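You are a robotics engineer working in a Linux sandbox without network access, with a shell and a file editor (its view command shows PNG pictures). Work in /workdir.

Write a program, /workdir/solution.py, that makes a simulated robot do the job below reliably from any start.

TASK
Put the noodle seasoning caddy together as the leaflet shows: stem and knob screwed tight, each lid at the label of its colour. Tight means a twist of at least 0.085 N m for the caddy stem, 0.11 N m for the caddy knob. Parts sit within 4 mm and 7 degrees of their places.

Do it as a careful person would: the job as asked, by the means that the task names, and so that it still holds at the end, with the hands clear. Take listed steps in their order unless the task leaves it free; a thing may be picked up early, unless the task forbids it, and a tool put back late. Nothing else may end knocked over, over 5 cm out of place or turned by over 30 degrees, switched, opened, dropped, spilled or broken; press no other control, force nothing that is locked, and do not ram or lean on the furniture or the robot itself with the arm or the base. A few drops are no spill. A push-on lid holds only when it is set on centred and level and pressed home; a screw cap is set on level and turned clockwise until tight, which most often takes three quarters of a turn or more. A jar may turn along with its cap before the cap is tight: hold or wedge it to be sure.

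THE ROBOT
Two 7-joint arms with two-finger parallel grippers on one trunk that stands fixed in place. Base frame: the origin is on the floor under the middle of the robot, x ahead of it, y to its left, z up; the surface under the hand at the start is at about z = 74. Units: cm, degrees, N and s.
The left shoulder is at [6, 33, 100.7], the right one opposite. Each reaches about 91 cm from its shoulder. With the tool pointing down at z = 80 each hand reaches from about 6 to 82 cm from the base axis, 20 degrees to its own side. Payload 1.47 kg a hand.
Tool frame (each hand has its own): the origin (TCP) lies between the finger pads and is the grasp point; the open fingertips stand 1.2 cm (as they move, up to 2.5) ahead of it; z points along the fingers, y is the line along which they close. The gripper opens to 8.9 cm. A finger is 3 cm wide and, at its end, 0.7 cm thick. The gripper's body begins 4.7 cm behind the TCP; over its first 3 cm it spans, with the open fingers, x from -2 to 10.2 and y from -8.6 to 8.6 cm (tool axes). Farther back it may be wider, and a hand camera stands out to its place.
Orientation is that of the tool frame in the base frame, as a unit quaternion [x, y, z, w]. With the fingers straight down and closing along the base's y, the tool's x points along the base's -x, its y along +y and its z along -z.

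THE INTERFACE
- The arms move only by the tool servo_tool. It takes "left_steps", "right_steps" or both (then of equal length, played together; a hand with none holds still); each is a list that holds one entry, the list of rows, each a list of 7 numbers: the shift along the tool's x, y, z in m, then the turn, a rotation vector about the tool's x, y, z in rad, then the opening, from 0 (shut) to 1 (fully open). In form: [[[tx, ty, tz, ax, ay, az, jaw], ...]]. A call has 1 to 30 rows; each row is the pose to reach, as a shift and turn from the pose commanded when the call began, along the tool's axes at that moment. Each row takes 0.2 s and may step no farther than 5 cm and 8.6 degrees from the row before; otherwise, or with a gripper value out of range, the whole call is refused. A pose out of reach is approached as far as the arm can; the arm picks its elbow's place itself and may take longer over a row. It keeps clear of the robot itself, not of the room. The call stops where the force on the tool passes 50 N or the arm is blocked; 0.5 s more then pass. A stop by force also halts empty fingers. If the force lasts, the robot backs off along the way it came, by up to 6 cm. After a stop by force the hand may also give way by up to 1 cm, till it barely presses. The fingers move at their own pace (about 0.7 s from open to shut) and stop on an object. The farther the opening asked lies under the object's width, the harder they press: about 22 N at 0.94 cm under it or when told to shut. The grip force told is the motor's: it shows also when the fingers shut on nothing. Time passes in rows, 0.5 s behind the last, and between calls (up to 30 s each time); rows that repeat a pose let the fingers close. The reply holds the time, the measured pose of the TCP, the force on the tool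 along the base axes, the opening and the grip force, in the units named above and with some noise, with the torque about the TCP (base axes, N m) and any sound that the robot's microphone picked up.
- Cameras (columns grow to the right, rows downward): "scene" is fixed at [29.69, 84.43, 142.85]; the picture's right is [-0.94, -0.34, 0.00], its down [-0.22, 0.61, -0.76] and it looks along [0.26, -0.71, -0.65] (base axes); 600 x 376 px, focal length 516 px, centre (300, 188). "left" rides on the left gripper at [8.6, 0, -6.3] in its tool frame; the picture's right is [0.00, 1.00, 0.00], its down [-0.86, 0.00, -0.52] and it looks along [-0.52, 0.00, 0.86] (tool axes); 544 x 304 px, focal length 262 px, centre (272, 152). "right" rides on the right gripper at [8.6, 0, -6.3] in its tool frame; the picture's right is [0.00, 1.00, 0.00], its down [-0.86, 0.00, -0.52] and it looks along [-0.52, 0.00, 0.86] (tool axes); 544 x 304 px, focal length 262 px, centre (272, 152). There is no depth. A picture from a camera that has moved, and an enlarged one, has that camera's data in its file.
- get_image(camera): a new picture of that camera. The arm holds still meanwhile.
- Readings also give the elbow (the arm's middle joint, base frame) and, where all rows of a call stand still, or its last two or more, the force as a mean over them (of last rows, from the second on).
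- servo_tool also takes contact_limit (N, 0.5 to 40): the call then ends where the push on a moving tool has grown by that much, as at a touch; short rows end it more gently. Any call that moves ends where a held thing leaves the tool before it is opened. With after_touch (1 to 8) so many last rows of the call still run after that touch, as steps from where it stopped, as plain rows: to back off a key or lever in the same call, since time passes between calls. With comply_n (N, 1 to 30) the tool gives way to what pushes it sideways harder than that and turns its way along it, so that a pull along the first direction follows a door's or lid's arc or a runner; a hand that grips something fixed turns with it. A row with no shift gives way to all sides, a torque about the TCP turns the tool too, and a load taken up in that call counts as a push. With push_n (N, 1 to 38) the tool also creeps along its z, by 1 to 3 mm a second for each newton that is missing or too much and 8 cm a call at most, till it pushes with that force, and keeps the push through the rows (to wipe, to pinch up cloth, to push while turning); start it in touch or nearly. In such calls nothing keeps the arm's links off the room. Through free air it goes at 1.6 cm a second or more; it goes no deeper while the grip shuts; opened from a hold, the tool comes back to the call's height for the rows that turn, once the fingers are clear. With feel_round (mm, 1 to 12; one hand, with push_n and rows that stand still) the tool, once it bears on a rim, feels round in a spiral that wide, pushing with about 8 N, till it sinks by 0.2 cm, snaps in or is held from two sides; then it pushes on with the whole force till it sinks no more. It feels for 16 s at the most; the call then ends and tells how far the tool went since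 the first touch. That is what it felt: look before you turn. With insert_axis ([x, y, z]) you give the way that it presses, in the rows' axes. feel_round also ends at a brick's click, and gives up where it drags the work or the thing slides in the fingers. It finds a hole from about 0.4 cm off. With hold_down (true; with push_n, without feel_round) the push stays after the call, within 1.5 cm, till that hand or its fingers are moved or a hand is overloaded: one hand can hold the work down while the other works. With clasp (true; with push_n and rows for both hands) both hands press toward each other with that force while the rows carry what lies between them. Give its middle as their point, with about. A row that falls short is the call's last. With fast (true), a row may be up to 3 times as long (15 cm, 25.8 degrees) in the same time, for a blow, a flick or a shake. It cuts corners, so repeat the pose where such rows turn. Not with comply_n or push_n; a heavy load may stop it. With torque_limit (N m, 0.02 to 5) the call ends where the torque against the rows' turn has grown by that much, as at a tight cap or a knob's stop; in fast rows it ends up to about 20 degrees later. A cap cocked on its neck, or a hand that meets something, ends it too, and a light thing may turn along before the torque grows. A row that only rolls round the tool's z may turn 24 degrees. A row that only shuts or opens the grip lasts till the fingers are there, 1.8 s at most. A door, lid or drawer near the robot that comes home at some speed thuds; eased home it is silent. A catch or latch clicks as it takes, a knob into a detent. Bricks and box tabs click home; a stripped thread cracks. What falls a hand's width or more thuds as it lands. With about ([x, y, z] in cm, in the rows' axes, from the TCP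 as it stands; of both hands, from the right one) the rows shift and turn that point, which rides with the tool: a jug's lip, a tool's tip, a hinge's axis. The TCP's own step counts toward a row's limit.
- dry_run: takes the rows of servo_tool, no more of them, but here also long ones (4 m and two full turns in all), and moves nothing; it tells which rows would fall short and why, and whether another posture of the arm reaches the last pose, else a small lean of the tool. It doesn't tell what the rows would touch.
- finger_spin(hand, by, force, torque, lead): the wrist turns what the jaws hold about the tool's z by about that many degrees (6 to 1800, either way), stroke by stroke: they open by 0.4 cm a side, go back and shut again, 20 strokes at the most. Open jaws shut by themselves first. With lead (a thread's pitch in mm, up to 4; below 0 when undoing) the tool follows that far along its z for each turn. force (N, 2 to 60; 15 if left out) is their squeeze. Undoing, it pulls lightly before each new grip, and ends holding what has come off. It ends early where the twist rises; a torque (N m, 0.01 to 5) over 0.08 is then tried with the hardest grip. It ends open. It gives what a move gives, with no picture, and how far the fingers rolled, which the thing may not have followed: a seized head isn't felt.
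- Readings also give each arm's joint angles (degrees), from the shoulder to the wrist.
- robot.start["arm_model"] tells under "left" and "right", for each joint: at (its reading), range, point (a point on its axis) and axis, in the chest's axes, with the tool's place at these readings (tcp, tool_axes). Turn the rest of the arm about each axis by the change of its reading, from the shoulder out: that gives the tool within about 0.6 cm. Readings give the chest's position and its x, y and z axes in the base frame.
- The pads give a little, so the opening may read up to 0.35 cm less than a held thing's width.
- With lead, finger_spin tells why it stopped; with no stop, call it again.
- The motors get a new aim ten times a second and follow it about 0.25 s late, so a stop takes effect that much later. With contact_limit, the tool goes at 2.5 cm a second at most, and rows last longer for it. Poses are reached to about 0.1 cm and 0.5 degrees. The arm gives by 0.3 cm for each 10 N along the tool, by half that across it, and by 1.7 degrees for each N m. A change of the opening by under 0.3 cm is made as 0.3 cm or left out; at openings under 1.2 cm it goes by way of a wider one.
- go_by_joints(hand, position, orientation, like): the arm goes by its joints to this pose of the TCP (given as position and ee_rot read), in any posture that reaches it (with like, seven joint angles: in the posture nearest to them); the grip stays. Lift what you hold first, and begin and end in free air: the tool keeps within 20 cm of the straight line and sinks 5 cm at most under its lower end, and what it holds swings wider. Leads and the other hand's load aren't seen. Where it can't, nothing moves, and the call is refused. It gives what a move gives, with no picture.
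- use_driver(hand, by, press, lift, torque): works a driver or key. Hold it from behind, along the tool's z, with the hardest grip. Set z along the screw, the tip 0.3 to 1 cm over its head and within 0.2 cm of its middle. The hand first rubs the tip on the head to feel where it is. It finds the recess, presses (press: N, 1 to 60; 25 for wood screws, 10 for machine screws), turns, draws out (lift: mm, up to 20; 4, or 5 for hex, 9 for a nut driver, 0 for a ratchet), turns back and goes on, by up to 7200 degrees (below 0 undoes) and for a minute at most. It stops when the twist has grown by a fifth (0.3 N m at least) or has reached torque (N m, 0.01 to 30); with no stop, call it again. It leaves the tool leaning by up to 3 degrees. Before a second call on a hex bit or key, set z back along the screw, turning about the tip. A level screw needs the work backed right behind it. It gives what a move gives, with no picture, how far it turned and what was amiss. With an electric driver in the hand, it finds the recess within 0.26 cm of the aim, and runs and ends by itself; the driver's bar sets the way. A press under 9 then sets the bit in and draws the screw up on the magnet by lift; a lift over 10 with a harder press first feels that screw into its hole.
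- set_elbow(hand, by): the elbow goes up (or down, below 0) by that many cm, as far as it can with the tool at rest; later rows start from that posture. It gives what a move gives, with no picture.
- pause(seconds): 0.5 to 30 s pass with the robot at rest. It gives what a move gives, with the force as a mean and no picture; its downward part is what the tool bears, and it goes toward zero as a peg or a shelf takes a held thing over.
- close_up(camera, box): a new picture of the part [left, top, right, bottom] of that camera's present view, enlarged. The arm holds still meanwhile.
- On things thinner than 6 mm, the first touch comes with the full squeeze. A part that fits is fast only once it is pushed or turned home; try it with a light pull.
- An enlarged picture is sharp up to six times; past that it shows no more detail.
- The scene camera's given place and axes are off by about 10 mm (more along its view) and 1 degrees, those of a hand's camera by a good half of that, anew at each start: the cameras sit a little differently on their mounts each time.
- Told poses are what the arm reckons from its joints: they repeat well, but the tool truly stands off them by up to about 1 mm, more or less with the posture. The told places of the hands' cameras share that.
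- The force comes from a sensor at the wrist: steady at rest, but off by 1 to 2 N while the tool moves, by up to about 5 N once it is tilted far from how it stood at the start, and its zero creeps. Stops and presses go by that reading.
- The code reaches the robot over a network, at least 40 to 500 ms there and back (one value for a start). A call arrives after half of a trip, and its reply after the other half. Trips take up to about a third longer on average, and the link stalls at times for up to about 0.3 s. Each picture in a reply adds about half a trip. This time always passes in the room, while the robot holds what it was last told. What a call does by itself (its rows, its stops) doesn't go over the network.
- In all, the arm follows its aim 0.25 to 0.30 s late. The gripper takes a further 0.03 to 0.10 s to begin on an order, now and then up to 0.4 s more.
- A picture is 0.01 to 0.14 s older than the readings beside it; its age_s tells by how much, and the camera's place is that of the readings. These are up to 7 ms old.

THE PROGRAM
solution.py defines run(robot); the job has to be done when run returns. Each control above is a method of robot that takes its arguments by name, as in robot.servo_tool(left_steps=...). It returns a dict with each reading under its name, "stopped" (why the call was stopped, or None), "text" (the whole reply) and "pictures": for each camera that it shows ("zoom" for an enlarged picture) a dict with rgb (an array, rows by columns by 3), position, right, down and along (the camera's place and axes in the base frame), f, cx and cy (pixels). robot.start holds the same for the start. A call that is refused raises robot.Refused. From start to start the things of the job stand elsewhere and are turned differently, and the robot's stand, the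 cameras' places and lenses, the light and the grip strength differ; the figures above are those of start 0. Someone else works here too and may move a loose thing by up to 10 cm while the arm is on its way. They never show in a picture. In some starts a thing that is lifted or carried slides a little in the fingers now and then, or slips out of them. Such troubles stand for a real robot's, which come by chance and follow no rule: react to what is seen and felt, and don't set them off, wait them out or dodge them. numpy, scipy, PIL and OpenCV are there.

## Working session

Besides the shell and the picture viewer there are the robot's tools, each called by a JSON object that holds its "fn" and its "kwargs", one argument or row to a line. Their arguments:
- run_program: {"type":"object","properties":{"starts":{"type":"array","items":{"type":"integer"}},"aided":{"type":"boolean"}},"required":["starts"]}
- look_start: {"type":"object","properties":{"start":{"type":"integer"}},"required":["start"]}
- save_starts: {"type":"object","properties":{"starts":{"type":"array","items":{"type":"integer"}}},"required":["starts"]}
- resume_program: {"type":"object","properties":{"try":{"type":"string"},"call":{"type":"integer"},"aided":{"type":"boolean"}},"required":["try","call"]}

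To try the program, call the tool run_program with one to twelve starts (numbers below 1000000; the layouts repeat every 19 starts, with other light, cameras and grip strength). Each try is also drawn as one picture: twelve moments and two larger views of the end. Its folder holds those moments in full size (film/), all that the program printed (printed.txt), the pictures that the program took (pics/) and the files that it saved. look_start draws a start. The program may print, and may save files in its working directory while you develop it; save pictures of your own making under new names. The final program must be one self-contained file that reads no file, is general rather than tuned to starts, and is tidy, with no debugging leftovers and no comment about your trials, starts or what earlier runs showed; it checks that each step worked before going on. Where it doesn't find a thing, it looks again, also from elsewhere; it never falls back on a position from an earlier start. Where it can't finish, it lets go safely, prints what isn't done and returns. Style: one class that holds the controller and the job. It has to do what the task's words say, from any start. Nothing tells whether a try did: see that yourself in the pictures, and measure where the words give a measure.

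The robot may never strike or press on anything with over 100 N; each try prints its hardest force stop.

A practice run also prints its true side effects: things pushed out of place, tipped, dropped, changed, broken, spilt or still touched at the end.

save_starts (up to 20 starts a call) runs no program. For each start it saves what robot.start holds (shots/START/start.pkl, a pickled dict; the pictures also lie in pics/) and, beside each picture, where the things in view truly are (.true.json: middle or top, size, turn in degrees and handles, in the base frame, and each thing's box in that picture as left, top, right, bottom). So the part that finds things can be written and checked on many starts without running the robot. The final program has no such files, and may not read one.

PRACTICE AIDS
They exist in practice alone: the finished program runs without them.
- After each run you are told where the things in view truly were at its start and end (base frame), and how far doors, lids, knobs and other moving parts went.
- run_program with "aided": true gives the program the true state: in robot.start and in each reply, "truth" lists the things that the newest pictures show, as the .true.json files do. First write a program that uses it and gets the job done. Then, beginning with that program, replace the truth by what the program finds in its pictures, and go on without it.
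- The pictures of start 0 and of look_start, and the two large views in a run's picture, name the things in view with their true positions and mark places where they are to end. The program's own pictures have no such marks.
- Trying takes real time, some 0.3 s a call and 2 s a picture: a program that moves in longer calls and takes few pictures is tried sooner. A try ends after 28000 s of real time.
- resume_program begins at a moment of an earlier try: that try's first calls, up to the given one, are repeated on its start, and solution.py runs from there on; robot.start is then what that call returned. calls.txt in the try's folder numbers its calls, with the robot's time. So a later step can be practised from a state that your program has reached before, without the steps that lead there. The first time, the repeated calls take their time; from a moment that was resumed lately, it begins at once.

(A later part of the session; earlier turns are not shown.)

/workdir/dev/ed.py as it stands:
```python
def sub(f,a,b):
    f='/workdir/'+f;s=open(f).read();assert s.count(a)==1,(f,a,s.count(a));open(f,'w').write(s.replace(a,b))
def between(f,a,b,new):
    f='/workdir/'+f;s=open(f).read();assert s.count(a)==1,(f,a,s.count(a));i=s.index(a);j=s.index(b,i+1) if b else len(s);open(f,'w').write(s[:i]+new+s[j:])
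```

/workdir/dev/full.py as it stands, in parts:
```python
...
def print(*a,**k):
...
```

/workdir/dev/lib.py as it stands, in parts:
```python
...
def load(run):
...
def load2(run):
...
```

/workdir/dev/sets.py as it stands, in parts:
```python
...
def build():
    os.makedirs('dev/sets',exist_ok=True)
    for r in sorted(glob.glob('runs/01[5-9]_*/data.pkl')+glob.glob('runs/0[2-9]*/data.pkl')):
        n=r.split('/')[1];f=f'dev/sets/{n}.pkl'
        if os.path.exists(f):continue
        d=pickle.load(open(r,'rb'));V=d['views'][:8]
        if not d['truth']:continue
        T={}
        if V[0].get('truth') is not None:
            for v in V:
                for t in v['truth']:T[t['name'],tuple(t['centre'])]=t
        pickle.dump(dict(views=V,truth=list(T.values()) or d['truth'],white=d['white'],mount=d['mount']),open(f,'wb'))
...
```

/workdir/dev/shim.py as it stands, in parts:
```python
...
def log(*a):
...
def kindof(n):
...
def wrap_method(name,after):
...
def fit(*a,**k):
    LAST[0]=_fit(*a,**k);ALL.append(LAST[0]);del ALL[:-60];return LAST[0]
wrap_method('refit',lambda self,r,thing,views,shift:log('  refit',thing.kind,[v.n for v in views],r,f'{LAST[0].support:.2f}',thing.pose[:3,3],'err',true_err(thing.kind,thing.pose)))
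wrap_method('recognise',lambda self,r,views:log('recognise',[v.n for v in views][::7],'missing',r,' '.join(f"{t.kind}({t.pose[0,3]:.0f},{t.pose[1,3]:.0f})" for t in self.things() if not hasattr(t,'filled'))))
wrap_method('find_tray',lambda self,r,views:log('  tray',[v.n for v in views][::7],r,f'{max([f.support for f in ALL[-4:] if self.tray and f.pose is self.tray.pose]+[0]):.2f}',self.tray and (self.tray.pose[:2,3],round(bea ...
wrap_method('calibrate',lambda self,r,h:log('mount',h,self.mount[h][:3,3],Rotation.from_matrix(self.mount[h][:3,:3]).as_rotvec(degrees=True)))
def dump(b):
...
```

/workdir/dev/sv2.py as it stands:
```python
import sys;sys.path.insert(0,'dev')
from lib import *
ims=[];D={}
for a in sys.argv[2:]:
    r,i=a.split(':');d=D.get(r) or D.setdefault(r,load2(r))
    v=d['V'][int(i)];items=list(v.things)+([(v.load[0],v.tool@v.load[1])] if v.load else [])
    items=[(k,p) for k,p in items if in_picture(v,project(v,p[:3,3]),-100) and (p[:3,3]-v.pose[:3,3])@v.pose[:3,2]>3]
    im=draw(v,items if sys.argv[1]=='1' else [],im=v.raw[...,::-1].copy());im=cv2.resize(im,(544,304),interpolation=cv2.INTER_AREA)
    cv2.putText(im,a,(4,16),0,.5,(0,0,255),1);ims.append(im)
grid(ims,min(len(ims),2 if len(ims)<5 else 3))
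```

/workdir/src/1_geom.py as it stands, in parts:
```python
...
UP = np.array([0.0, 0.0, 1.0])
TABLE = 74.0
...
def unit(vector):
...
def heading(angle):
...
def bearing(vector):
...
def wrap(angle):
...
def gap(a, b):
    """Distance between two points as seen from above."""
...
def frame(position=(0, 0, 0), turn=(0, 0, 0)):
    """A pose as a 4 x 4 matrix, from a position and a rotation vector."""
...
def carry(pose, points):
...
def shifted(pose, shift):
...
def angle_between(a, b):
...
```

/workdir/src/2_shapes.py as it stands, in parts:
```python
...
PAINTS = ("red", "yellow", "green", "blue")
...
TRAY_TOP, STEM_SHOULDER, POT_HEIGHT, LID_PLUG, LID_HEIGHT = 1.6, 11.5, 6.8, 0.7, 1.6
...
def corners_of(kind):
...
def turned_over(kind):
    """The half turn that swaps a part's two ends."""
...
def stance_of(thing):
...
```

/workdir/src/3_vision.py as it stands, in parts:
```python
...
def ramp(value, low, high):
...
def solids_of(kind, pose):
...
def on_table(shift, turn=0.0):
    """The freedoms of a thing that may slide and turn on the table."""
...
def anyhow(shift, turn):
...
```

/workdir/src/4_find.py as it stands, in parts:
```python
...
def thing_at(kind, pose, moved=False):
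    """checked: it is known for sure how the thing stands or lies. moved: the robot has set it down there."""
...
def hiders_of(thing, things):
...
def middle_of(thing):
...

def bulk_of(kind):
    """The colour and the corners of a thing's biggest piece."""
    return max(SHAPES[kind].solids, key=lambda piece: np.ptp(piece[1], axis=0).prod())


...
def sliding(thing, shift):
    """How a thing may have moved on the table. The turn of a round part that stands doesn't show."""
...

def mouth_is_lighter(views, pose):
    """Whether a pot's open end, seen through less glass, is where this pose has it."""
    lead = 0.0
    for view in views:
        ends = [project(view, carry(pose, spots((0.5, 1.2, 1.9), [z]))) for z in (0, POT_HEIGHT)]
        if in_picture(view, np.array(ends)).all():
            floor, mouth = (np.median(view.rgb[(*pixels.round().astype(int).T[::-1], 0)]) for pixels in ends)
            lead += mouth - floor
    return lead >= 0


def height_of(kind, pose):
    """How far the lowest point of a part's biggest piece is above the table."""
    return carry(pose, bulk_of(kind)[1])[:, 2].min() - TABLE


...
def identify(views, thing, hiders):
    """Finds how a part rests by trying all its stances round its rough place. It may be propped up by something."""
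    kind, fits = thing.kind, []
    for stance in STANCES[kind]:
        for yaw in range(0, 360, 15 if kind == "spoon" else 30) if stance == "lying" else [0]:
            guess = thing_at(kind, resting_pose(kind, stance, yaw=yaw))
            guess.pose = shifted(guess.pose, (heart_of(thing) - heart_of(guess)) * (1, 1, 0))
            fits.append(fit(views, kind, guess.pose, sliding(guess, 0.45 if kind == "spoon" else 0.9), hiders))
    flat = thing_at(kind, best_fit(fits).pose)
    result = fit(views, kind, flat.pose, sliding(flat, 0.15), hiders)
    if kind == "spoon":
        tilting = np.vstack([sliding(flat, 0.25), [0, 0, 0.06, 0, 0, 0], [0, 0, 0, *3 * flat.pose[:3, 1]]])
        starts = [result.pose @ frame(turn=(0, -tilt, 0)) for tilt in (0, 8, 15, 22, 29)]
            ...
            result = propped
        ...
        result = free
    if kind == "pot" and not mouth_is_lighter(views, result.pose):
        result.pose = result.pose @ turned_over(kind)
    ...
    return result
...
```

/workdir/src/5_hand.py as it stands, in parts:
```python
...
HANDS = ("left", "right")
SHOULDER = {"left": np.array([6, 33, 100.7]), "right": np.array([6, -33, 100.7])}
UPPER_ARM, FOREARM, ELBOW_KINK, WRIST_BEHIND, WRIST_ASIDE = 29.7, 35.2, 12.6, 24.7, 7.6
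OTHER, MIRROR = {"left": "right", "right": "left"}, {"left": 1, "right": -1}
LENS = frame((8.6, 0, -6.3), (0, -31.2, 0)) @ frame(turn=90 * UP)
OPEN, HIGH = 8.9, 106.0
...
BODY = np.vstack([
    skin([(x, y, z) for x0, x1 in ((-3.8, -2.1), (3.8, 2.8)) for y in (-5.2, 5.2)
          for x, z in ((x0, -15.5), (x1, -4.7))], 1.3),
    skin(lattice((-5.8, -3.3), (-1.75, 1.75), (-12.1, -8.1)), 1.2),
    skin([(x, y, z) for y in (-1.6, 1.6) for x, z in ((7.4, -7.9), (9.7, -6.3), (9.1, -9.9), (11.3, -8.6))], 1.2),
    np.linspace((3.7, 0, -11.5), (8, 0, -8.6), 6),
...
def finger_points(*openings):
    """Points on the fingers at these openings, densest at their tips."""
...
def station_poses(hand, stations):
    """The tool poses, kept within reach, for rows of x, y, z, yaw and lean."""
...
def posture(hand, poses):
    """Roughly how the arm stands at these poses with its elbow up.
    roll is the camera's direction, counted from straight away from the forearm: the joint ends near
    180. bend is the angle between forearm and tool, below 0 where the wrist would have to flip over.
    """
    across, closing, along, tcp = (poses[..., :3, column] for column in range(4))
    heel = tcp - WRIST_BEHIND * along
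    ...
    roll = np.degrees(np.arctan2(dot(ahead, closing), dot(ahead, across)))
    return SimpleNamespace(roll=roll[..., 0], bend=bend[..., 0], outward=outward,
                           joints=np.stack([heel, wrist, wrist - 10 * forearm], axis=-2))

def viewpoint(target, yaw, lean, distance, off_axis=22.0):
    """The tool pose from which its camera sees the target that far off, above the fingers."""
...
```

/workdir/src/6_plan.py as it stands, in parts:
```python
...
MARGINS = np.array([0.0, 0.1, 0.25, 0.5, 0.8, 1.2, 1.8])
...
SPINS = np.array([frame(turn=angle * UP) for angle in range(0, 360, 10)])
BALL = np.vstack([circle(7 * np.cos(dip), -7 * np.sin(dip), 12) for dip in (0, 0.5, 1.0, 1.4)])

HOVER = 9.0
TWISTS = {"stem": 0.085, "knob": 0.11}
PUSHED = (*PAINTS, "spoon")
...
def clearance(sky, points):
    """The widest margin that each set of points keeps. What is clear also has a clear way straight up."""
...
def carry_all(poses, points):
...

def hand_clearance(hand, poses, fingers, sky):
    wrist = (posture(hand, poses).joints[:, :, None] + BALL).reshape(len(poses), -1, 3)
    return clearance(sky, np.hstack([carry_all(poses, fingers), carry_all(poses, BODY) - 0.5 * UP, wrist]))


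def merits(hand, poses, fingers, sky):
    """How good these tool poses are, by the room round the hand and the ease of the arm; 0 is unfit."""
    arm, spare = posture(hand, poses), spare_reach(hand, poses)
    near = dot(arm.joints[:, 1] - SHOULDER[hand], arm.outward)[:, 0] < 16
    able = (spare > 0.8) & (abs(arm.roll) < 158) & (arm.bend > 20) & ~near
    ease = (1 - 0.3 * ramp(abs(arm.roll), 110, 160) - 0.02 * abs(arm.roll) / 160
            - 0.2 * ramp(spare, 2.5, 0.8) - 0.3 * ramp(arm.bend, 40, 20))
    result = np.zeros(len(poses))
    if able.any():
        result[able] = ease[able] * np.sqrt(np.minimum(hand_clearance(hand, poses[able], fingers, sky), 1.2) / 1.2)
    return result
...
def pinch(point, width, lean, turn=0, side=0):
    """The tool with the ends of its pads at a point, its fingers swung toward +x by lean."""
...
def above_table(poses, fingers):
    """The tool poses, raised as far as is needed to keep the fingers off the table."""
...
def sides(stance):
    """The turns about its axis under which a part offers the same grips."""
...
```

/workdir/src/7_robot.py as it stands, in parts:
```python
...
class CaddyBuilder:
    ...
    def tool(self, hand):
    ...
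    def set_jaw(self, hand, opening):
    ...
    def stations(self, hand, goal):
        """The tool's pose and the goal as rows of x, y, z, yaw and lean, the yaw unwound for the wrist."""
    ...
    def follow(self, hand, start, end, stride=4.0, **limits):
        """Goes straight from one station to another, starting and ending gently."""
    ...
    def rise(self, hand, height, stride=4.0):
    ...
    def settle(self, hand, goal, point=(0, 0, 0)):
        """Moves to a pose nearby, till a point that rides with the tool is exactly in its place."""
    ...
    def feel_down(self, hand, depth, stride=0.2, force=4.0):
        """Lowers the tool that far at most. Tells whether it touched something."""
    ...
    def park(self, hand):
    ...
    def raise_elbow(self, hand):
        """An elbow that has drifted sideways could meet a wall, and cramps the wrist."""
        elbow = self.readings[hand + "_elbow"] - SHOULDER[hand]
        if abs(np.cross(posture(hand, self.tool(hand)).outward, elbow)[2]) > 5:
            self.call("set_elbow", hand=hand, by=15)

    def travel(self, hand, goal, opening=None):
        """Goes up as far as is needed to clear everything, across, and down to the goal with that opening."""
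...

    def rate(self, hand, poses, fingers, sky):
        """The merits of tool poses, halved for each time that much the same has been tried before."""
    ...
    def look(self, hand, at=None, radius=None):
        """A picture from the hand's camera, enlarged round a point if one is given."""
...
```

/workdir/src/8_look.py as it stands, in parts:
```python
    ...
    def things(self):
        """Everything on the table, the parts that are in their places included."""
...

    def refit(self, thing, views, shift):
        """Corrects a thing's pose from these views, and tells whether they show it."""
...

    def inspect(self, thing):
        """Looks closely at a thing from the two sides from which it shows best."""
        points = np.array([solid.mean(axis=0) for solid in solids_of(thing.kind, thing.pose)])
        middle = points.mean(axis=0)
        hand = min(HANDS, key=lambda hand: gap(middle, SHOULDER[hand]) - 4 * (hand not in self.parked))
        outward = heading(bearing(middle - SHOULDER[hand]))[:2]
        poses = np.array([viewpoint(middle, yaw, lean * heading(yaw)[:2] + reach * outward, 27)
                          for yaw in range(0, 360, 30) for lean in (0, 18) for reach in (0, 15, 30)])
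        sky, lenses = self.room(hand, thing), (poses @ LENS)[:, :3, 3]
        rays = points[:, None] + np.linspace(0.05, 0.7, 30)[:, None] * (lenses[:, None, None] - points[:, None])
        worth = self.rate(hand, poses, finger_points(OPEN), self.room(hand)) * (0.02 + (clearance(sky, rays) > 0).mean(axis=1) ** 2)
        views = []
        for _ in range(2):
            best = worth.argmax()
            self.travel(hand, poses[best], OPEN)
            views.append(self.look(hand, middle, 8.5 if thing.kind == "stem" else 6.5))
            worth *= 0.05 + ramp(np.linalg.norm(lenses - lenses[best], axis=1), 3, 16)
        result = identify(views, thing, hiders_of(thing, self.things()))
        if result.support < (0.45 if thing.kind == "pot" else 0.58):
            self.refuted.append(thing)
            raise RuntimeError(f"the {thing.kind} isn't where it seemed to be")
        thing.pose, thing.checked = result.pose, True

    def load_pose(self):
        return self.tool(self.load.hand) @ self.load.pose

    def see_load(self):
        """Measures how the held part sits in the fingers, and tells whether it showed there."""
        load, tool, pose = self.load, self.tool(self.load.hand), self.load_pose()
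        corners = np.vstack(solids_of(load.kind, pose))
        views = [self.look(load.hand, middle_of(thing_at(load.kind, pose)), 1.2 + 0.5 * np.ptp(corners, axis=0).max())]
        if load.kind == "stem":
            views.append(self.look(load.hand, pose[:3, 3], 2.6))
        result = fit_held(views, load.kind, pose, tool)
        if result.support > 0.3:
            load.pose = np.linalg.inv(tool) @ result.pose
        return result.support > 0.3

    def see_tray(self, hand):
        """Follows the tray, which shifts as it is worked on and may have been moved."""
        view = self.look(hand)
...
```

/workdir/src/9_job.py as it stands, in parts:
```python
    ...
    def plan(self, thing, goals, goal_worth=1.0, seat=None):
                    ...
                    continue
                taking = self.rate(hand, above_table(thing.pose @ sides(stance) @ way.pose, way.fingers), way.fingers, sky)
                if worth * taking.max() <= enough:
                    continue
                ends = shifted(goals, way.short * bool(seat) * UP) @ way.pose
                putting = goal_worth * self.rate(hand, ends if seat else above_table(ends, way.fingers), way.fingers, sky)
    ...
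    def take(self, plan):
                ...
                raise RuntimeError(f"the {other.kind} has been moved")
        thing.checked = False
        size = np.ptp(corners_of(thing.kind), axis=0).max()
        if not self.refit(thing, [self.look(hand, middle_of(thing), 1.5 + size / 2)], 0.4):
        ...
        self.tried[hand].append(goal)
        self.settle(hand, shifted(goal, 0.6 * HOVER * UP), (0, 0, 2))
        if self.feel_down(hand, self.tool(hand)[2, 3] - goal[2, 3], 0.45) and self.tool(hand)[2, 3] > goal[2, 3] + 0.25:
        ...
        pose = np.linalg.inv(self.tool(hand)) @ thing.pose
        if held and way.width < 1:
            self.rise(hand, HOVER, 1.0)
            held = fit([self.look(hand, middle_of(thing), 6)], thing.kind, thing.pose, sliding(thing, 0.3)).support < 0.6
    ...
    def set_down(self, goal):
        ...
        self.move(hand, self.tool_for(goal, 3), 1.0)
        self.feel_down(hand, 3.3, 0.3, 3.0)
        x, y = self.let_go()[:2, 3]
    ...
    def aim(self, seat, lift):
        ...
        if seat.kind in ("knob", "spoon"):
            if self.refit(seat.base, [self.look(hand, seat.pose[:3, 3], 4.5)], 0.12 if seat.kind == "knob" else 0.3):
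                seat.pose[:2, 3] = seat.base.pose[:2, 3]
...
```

```bash
cd /workdir; python dev/sv2.py 0 017_start17:60 017_start17:61 017_start17:65 017_start17:66 017_start17:70 017_start17:71; cat dev/room.py | head -30
```

```text
import sys;sys.path.insert(0,'dev')
from lib import *
ims=[]
for s,c in((3,'scene'),(14,'scene'),(17,'scene'),(0,'scene')):
    p=pickle.load(open(f'shots/{s}/start.pkl','rb'))['pictures'][c];v=make_view(p,np.ones(3)*255,np.eye(4),[])
    im=cv2.resize((255*(p['rgb'][...,::-1]/255)**.7).astype(np.uint8),None,fx=1.5,fy=1.5)
    for z,col in((0,(0,0,255)),(74,(255,0,0))):
      for y in range(-80,-29,10):
        u=project(v,np.array([[x,y,z] for x in ((-60,110) if z==0 else (90,110))],float))*1.5
        cv2.line(im,tuple(u[0].astype(int)),tuple(u[1].astype(int)),col,1);w=project(v,np.array([30 if z==0 else 90,y,z],float))*1.5;cv2.putText(im,str(y),tuple(w.astype(int)),0,.4,col)
    ims.append(im)
grid(ims,2)
```

View /workdir/v/a.png

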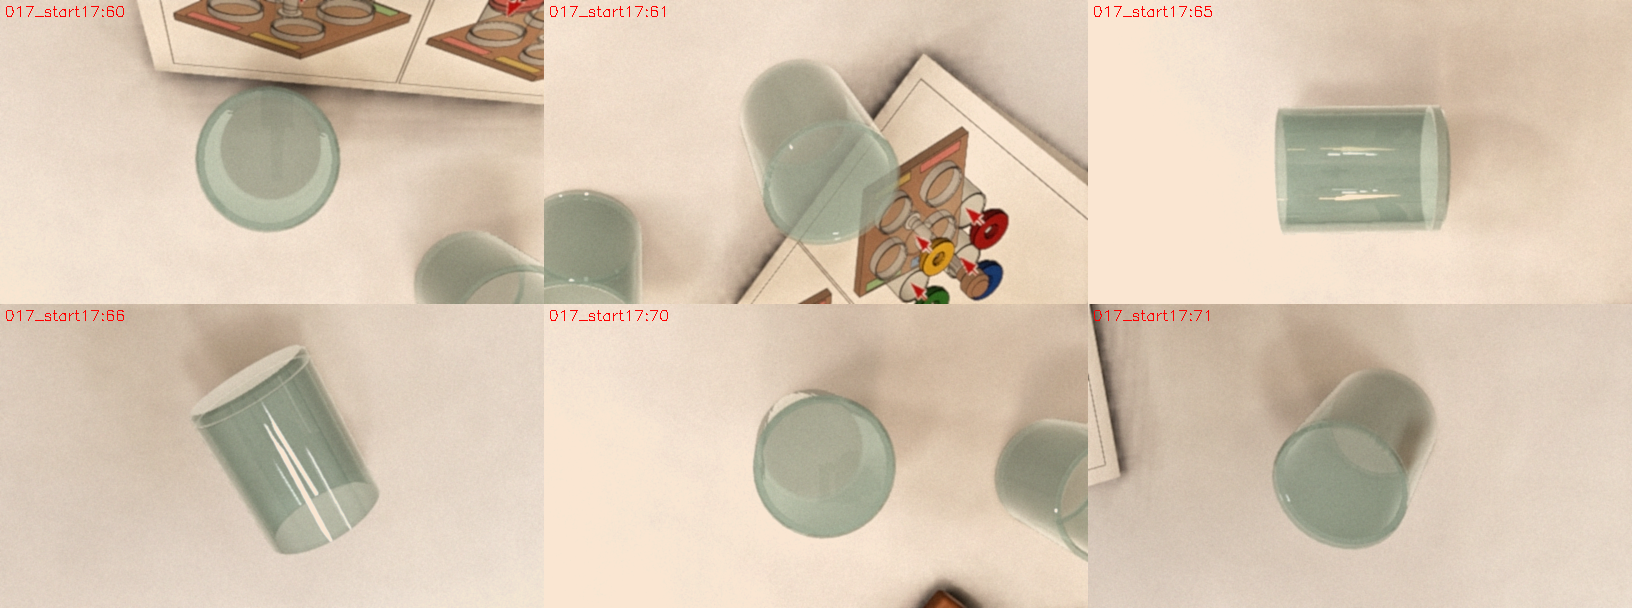

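```bash
cd /workdir; grep -h "mount" runs/01[67]_start10/log.txt; grep -n -B5 -A4 "refit green \[77" runs/017_start10/log.txt | cut -c1-170; grep -n -B3 -A7 "load 84" runs/017_start13/log.txt | cut -c1-170; python dev/sv2.py 1 017_start10:77 017_start10:82 017_start10:93 017_start10:94 017_start13:84 017_start13:85
```

```text
[71] mount left [ 0.21  0.17 -0.61] [ 0.13 -0.24  0.66]
[111] mount right [0.39 0.26 0.14] [-0.67 -0.15  0.67]
[65] mount left [ 0.23  0.13 -0.57] [ 0.07 -0.31  0.77]
[104] mount right [0.28 0.27 0.1 ] [-0.66  0.12  0.28]
87-[935] PLAN spoon lyin [25.94 -1.96] left SEAT [49.05 20.4 ] worth 0.81 w 2.5 open 4.3 z 77.5 yaw -130 lean [-27. -19.] call 340
88-[946]   refit spoon [73] True 0.91 [25.62 -1.87 75.24] err [ 0.03 -0.1  -0.  ]
89-[965]   load 74 0.86 d [ 0.29 -0.11  0.04] tilt 3.2 w 2.48 err [ 0.13 -0.1  -0.15]
90-[967]   load 75 0.86 d [-0.04  0.06  0.01] tilt 0.3 w 2.48 err [ 0.11 -0.1  -0.14]
91-[970]   load 76 0.84 d [-0.01  0.   -0.04] tilt 0.6 w 2.48 err [ 0.08 -0.11 -0.21]
92:[970]   refit green [77] True 0.57 [49.58 20.48 81.7 ] err [ 0.48 -0.12  0.  ]
93-[981]   down False [49.53 20.5  84.31] [-0.1, -0.4, -0.2]
94-[990]   home -0.19 [-0.6, -0.4, 0.9]
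95-[992] PLAN spoon lyin [26.5  14.13] left SEAT [49.9  29.02] worth 0.78 w 2.5 open 4.3 z 77.5 yaw -101 lean [-14. -30.] call 370
96-[1004]   refit spoon [79] True 0.90 [26.55 14.11 75.24] err [ 0.08 -0.05 -0.  ]
98-[1016]   home -0.15 [1.7, 3.0, 0.1]
99-[1019] PLAN spoon lyin [65.57 -0.01] left SHIFT [66. 15.] worth 0.61 w 2.5 open 4.3 z 76.9 yaw -2 lean [5. 0.] call 379
100-[1031]   refit spoon [83] True 0.85 [65.6   0.21 75.24] err [ 0.11  0.   -0.  ]
101:[1054]   load 84 0.35 d [0.04 0.45 0.99] tilt 6.8 w 2.47 err [-0.13 -0.12 -1.2 ]
102-[1059]   down False [66.04 15.   74.9 ] [-0.1, 0.1, 0.5]
103-[1076]   inspect spoon 86 lying [66.   15.43 75.27] axis [ 0.09  1.   -0.01] 0.90 err [ 0.07 -0.01  0.11]
104-[1076] PLAN spoon lyin [66.   15.43] left SEAT [45.57 24.16] worth 0.87 w 2.5 open 4.3 z 77.0 yaw -95 lean [ -4. -41.] call 407
105-[1090]   refit spoon [88] True 0.94 [66.05 15.5  75.27] err [0.1  0.06 0.11]
106-[1110]   load 89 0.90 d [ 0.24 -0.04  0.1 ] tilt 2.4 w 2.43 err [ 0.1  -0.18 -0.17]
107-[1112]   load 90 0.83 d [-0.06 -0.02  0.04] tilt 0.3 w 2.43 err [ 0.06 -0.17 -0.06]
108-[1112]   refit red [91] True 0.75 [45.75 23.91 81.7 ] err [ 0.15 -0.39  0.  ]
```

View /workdir/v/a.png

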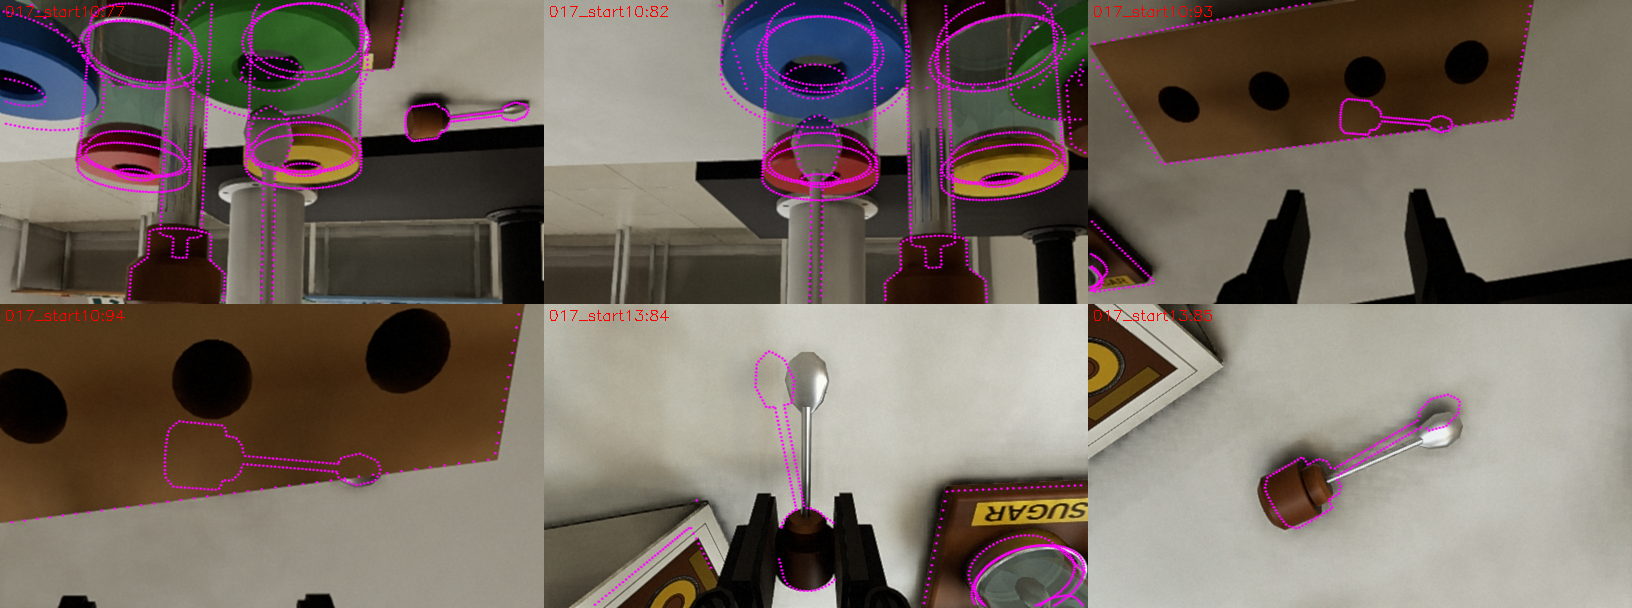

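```bash
cd /workdir; python - <<'E'
import sys;sys.path.insert(0,'dev')
from ed import *
# elbow
sub('src/5_hand.py','''    return SimpleNamespace(roll=roll[..., 0], bend=bend[..., 0], outward=outward,
''','''    return SimpleNamespace(roll=roll[..., 0], bend=bend[..., 0], outward=outward, elbow=wrist - FOREARM * outward,
''')
sub('src/5_hand.py','''would have to flip over.
''','''would have to flip over.
    elbow is as far back as the elbow may swing if the tool rises from there.
''')
between('src/6_plan.py','def hand_clearance','def merits','''def hand_clearance(hand, poses, fingers, sky):
    """The margin that hand and wrist keep at each pose; none if the elbow swings out toward the wall."""
    arm = posture(hand, poses)
    wrist = (arm.joints[:, :, None] + BALL).reshape(len(poses), -1, 3)
    points = np.hstack([carry_all(poses, fingers), carry_all(poses, BODY) - 0.5 * UP, wrist])
    return clearance(sky, points) * (arm.elbow[:, 1] > elbow_limit)


def sight(sky, poses, thing):
    """For each tool pose, the share of a thing's pieces to which the camera has a free line."""
    points, lenses = pieces_of(thing)[:, None], (poses @ LENS)[:, None, None, :3, 3]
    return (clearance(sky, points + np.linspace(0.05, 0.7, 30)[:, None] * (lenses - points)) > 0).mean(axis=1)


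'''.replace('elbow_limit','ELBOW_LIMIT - slack').replace('fingers, sky):\n    """The margin','fingers, sky, slack=0.0):\n    """The margin'))
sub('src/6_plan.py','HOVER = 9.0\n','HOVER, ELBOW_LIMIT = 9.0, -37.0\n')
sub('src/4_find.py','def bulk_of(kind):','''def pieces_of(thing):
    """The middles of a thing's pieces."""
    return np.array([solid.mean(axis=0) for solid in solids_of(thing.kind, thing.pose)])


def bulk_of(kind):''')
sub('src/7_robot.py','elbow)[2]) > 5:','elbow)[2]) > (3 if hand == "right" else 5):')
between('src/7_robot.py','    def travel(self','    def rate(','''    def route(self, hand, goal, fingers):
        """Stations that lead up as far as is needed to clear everything, across, and down to the goal.

        Where the straight way is barred at any height, they swing out over the middle of the table.
        """
        sky, (start, end) = self.room(hand, slack=2.0), self.stations(hand, goal)
        among_things = np.where(sky < 190, sky, TABLE)
        vias = [np.r_[(start + end)[:3] / 2, start[3:] + turned * (end - start)[3:]] for turned in (0.5, 0, 1)]
        for via in vias:
            via[:2] += 12 * unit((55, 5) - via[:2])
        for stops in ([start, end], *([start, via, end] for via in vias)):
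            for level in np.arange(min(start[2], end[2]), 120, 1.5):
                raised = np.maximum(stops, np.where(np.arange(6) == 2, level, -np.inf))
                poses = station_poses(hand, np.vstack(np.linspace(raised[:-1], raised[1:], 50)))
                room = hand_clearance(hand, poses, fingers, sky, slack=1.5)
                if self.load:
                    cargo = np.vstack(solids_of(self.load.kind, self.load.pose))
                    room = np.minimum(room, clearance(among_things, carry_all(poses, cargo) - 0.8 * UP))
                if room.min() == MARGINS[-1]:
                    return [start, *raised, end]
        raise RuntimeError(f"the {hand} hand has no free way")

    def travel(self, hand, goal, opening=None):
        """Goes by a free route to the goal, and comes down to it with that opening."""
        self.park(OTHER[hand])
        self.tried[hand].append(goal)
        now = self.readings[hand + "_opening"]
        stops = self.route(hand, goal, finger_points(now, now if opening is None else opening))
        for start, end in zip(stops, stops[1:]):
            if end is stops[-1] and opening is not None and abs(opening - now) > 0.2:
                self.set_jaw(hand, opening)
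            if abs(end - start).max() > 0.05:
                gently = (start is stops[0] or end is stops[-1]) and min(start[2], end[2]) < 100
                stopped = self.follow(hand, start, end, 1.0 if gently else 4.0)
                if stopped:
                    raise RuntimeError(f"the {hand} hand was {stopped}")
                self.raise_elbow(hand)
        if angle_between(self.tool(hand)[:3, 0], goal[:3, 0]) > 3 or gap(self.tool(hand)[:, 3], goal[:, 3]) > 1:
            raise RuntimeError(f"the {hand} hand fell short")
        self.tried[hand].pop()

''')
# pot mouth
between('src/4_find.py','def mouth_is_lighter','def height_of','')
sub('src/4_find.py','''    if kind == "pot" and not mouth_is_lighter(views, result.pose):''','''    if kind == "pot" and result.pose[:3, 2] @ thing.pose[:3, 2] < 0:''')
sub('src/4_find.py','''round its rough place. It may be propped up by something."""''','''round its rough place. It may be propped up by something.

    A pot looks much the same from both ends, so it is taken to be the way round that it was thought to be.
    """''')
between('src/8_look.py','    def inspect(self','    def load_pose','''    def inspect(self, thing):
        """Looks closely at a thing from the two sides from which it shows best."""
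        middle, sky, options = pieces_of(thing).mean(axis=0), self.room, {}
        for hand in HANDS:
            outward = heading(bearing(middle - SHOULDER[hand]))[:2]
            poses = np.array([viewpoint(middle, yaw, lean * heading(yaw)[:2] + reach * outward, 27)
                              for yaw in range(0, 360, 30) for lean in (0, 18) for reach in (0, 15, 30)])
            worth = self.rate(hand, poses, finger_points(OPEN), self.room(hand))
            options[hand] = poses, worth * (0.02 + sight(self.room(hand, thing), poses, thing) ** 2)
        hand = max(HANDS, key=lambda hand: np.sort(options[hand][1])[-12:].mean() * (0.8 if hand in self.parked else 1))
        (poses, worth), views = options[hand], []
        lenses = (poses @ LENS)[:, :3, 3]
        for _ in range(2):
            best = worth.argmax()
            if not worth[best]:
                raise RuntimeError(f"the {thing.kind} is out of reach")
            self.travel(hand, poses[best], OPEN)
            views.append(self.look(hand, middle, 8.5 if thing.kind == "stem" else 6.5))
            worth *= 0.05 + ramp(np.linalg.norm(lenses - lenses[best], axis=1), 3, 16)
        result = identify(views, thing, hiders_of(thing, self.things()))
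        if result.support < (0.42 if thing.kind == "pot" else 0.58):
            self.refuted.append(thing)
            raise RuntimeError(f"the {thing.kind} isn't where it seemed to be")
        thing.pose = result.pose
        if thing.kind == "pot" and stance_of(thing) == "standing" and not self.feels_open(thing):
            thing.pose = thing.pose @ turned_over("pot")
        thing.checked = True

    def feels_open(self, pot):
        """Feels with the shut fingers whether a pot's upper end is its mouth."""
        tools = np.array([pot.pose @ spin @ pinch((POT_HEIGHT - 0.7) * UP, 0, lean) for lean in (0, 13, 26) for spin in SPINS])
        worth = {hand: self.rate(hand, tools, finger_points(0), self.room(hand, pot)) for hand in HANDS}
        hand = max(HANDS, key=lambda hand: worth[hand].max() * (0.8 if hand in self.parked else 1))
        if not worth[hand].any():
            return True
        self.travel(hand, shifted(tools[worth[hand].argmax()], 3 * UP), 0)
        touched = self.feel_down(hand, 3, 0.3)
        self.rise(hand, 4, 1.5)
        return not touched

'''.replace("middle, sky, options = pieces_of(thing).mean(axis=0), self.room, {}","middle, options = pieces_of(thing).mean(axis=0), {}"))
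# sight in plans
sub('src/9_job.py','''                taking = self.rate(hand, above_table(thing.pose @ sides(stance) @ way.pose, way.fingers), way.fingers, sky)
                if worth * taking.max() <= enough:
                    continue
''','''                tools = above_table(thing.pose @ sides(stance) @ way.pose, way.fingers)
                taking = self.rate(hand, tools, way.fingers, sky)
                if worth * taking.max() <= enough:
                    continue
                taking *= 0.3 + 0.7 * sight(sky, shifted(tools, HOVER * UP), thing)
''')
between('src/9_job.py','        thing.checked = False\n        size','        self.settle(hand, shifted(goal, 0.6','''        sky, size = self.room(hand, thing), np.ptp(corners_of(thing.kind), axis=0).max()
        thing.checked = False
        self.tried[hand].append(thing.pose @ way.pose)
        seen = self.refit(thing, [self.look(hand, middle_of(thing), 1.5 + size / 2)], 0.4)
        if not seen and sight(sky, self.tool(hand)[None], thing)[0] > 0.5:
            raise RuntimeError(f"the {thing.kind} isn't where it was")
        goal = above_table(thing.pose @ way.pose, way.fingers)
        if not hand_clearance(hand, goal[None], way.fingers, sky, slack=1.0)[0]:
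            thing.checked = True
            return False
''')
sub('src/9_job.py','''        if held and way.width < 1:
''','''        if thing.kind == "spoon":  # the pads turn it into line with them
            pose = frame(turn=-wrap(4 * bearing(pose[:3, 2])) / 4 * UP) @ pose
        if held and way.width < 1:
''')
sub('src/9_job.py','self.feel_down(hand, 3.3, 0.3, 3.0)','self.feel_down(hand, 3.8, 0.3, 3.0)')
sub('dev/shim.py',"wrap_method('calibrate'","wrap_method('feels_open',lambda self,r,p:log('PRINT feels_open',r))\nwrap_method('route',lambda self,r,*a:len(r)>4 and log('PRINT detour',r))\nwrap_method('calibrate'")
E
cat > dev/t28.py <<'E'
import sys;sys.path.insert(0,'dev')
from lib import *
E=[]
for r in sorted(glob.glob('runs/01[5-7]_*/data.pkl')):
    d=load2(r.split('/')[1]);e=[]
    for i,v in enumerate(d['V']):
        if v.load and v.load[0]=='spoon' and v.zoom and d['V'][i-1].load and not (i+1<len(d['V']) and d['V'][i+1].load) and d['V'][i-2].load:
            P=v.tool@v.load[1];things=[thing_at(*t) for t in v.things]
            lid=min((t for t in things if t.kind in PAINTS),key=lambda t:gap(t.pose[:,3],P[:,3]))
            if gap(lid.pose[:,3],P[:,3])>2:continue
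            T=[t for t in v.truth if kindof(t['name'])==lid.kind];S=min((t for t in v.truth if kindof(t['name'])=='spoon'),key=lambda t:np.linalg.norm(t['centre']-P[:3,3]),default=None)
            if not T or not S:continue
            H=hiders_of(lid,things)+solids_of('spoon',P);se=(carry(P,(0,0,-2.45))-S['centre'])[:2]
            row=[np.linalg.norm(lid.pose[:2,3]-T[0]['centre'][:2]-se)]
            for fr in (on_table(.3),np.diag([.3,.3,.1,0,0,0])[:3],np.diag([.3,.3,.25,0,0,0])[:3]):
                f=fit([v],lid.kind,lid.pose,fr,H);row+=[np.linalg.norm(f.pose[:2,3]-T[0]['centre'][:2]-se),f.support]
            e.append(row)
    if e:print(r[5:17],np.mean(e,0));E+=e
print(np.mean(E,0),np.max(E,0),np.min(E,0))
E
OMP_NUM_THREADS=1 python dev/t28.py | tail -12 & echo 017_start5 017_start14 017_start10 017_start9 017_start8 | OMP_NUM_THREADS=1 xargs -P 1 -n 1 python dev/t26.py >v/o.txt; wait; cat v/o.txt
```

```text
017_start5 st:100 kn:92 po:79 po:79 po:79 po:28 grR:99 bl:95 ye:86 re:74 sp:78 sp>:75 sp:88 sp>R:57 sp:89 sp:19 21
017_start14 stR:100 kn:100 poR:79 po:79 po:79 po:47 re:99 bl:96 ye:93 grR:91 sp:68 sp>Rs:45 sp:93 sp>R:69 sp:92 sp>Re:43 sp:92 15
017_start10 st:100 kn:93 po:79 po:79 po:76 po:57 bl:99 grR:97 ye:89 re:80 sp:81 sp:78 sp>Re:53 sp:88 sp>Re:16 sp:89 12
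017_start9 stR:100 kn:96 po:79 po:79 po:73 po:60 gr:99 ye:92 reR:89 bl:78 sp:95 sp:71 sp>:64 sp:91 sp>Rs:39 sp:95 9
017_start8 sp>R:50 st:100 kn:100 po:79 po:79 po:74 po:59 bl:99 ye:90 re:85 grR:84 sp:77 sp>:71 sp:88 sp>:67 sp:88 sp>e:48 sp:88 18Traceback (most recent call last):
  File "/workdir/dev/t28.py", line 11, in <module>
    T=[t for t in v.truth if kindof(t['name'])==lid.kind];S=min((t for t in v.truth if kindof(t['name'])=='spoon'),key=lambda t:np.linalg.norm(t['centre']-P[:3,3]),default=None)
                  ^^^^^^^
AttributeError: 'types.SimpleNamespace' object has no attribute 'truth'
```

```bash
cd /workdir; sed -i "s/01\[5-7\]_/01[6-7]_/" dev/t28.py; OMP_NUM_THREADS=1 python dev/t28.py | tail -18
```

```text
016_start1/d [0.42 0.08 0.93 0.08 0.94 0.08 0.95]
016_start10/ [0.3  0.29 0.66 0.09 0.95 0.1  0.96]
016_start15/ [0.2  0.18 0.71 0.09 0.94 0.08 0.93]
016_start17/ [0.26 0.09 0.82 0.03 0.9  0.03 0.92]
016_start6/d [0.31 0.11 0.88 0.1  0.92 0.1  0.93]
017_start10/ [0.17 0.4  0.61 0.09 0.92 0.09 0.91]
017_start11/ [0.17 0.13 0.83 0.15 0.93 0.16 0.93]
017_start13/ [0.21 0.14 0.78 0.09 0.96 0.09 0.97]
017_start5/d [0.21 0.09 0.78 0.13 0.95 0.13 0.95]
017_start8/d [0.27 0.08 0.68 0.13 0.92 0.15 0.92]
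017_start9/d [0.39 0.09 0.95 0.1  0.98 0.1  0.98]
[0.26 0.15 0.79 0.1  0.94 0.1  0.94] [0.53 0.42 1.   0.23 1.   0.23 1.  ] [0.1  0.02 0.47 0.02 0.84 0.02 0.88]
```

```bash
cd /workdir; python - <<'E'
import sys;sys.path.insert(0,'dev')
from ed import *
between('src/8_look.py','    def refit(self','    def inspect(','''    def refit(self, thing, view, shift):
        """Corrects a thing's place from a close view, and tells whether the view shows it."""
        hiders, freedoms = hiders_of(thing, self.things()), sliding(thing, shift)
        if self.load:
            hiders += solids_of(self.load.kind, self.load_pose())
        if thing.kind in PAINTS:  # its size tells how far off it is better than its height does
            freedoms = np.vstack([freedoms, anyhow(0.12, 0)[2]])
        result = fit([view], thing.kind, thing.pose, freedoms, hiders)
        if result.support > 0.4:
            thing.pose = shifted(result.pose, (thing.pose[2, 3] - result.pose[2, 3]) * UP)
        return result.support > 0.4

''')
sub('src/9_job.py','self.refit(thing, [self.look(hand, middle_of(thing), 1.5 + size / 2)], 0.4)','self.refit(thing, self.look(hand, middle_of(thing), 1.5 + size / 2), 0.4)')
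sub('src/9_job.py','[self.look(hand, seat.pose[:3, 3], 4.5)]','self.look(hand, seat.pose[:3, 3], 4.5)')
sub('dev/shim.py',"thing.kind,[v.n for v in views],r,f'{LAST","thing.kind,[views.n],r,f'{LAST")
E
cat > dev/t29.py <<'E'
import sys,re;sys.path.insert(0,'dev')
from lib import *
import os
f='dev/insp.pkl';C=pickle.load(open(f,'rb')) if os.path.exists(f) else {}
for r in sorted(glob.glob('runs/01[6-9]_*/data.pkl')+glob.glob('runs/0[2-9]*/data.pkl')):
    n=r.split('/')[1]
    if n in C:continue
    d=load2(n);C[n]=[]
    for l in open(r.replace('data.pkl','log.txt')):
        m=re.search(r'inspect spoon (\d+) lying \[([^\]]*)\]',l)
        if not m or not d['V'][0].truth:continue
        i=int(m.group(1));p=np.array(m.group(2).split(),float);V=d['V'][i-1:i+1]
        if any(gap(p,c[3])<.5 for c in C[n]):continue
        T=[t for v in V for t in v.truth if 'spoon' in t['name'] and 'block' not in t['name']]
        if T:C[n].append((i,V,T,p))
pickle.dump(C,open(f,'wb'))
k=0;out=[]
for n in C:
  for i,V,T,p in C[n]:
    k+=1
    if k%2!=int(sys.argv[1]):continue
    things=[thing_at(*t) for t in V[0].things];th=min((t for t in things if t.kind=='spoon'),key=lambda t:gap(t.pose[:,3],p))
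    r=identify(V,th,hiders_of(th,things));c=carry(r.pose,(0,0,-2.45));t=min(T,key=lambda t:gap(t['centre'],c));e=c-t['centre'];dz=r.pose[2,2]-np.cos(np.radians(t['tilt']))
    out.append([*abs(e),abs(dz),r.support])
    if abs(dz)>.06 or abs(e).max()>.25 or r.support<.68:print(n,i,e,f"axis z {r.pose[2,2]:.2f} true {np.cos(np.radians(t['tilt'])):.2f} support {r.support:.2f}")
print(len(out),np.mean(out,0))
E
export OMP_NUM_THREADS=1; python dev/t29.py 5 >/dev/null 2>&1; python dev/t29.py 0 > v/o.txt & python dev/t29.py 1; wait; cat v/o.txt
```

```text
016_start10 27 [ 0.27  0.01 -0.  ] axis z 0.14 true 0.16 support 0.82
017_start5 93 [0.02 0.17 0.19] axis z -0.03 true 0.00 support 0.65
44 [0.07 0.1  0.02 0.02 0.84]Traceback (most recent call last):
  File "/workdir/dev/t29.py", line 4, in <module>
    f='dev/insp.pkl';C=pickle.load(open(f,'rb')) if os.path.exists(f) else {}
                       ~~~~~~~~~~~^^^^^^^^^^^^^^
EOFError: Ran out of input
```

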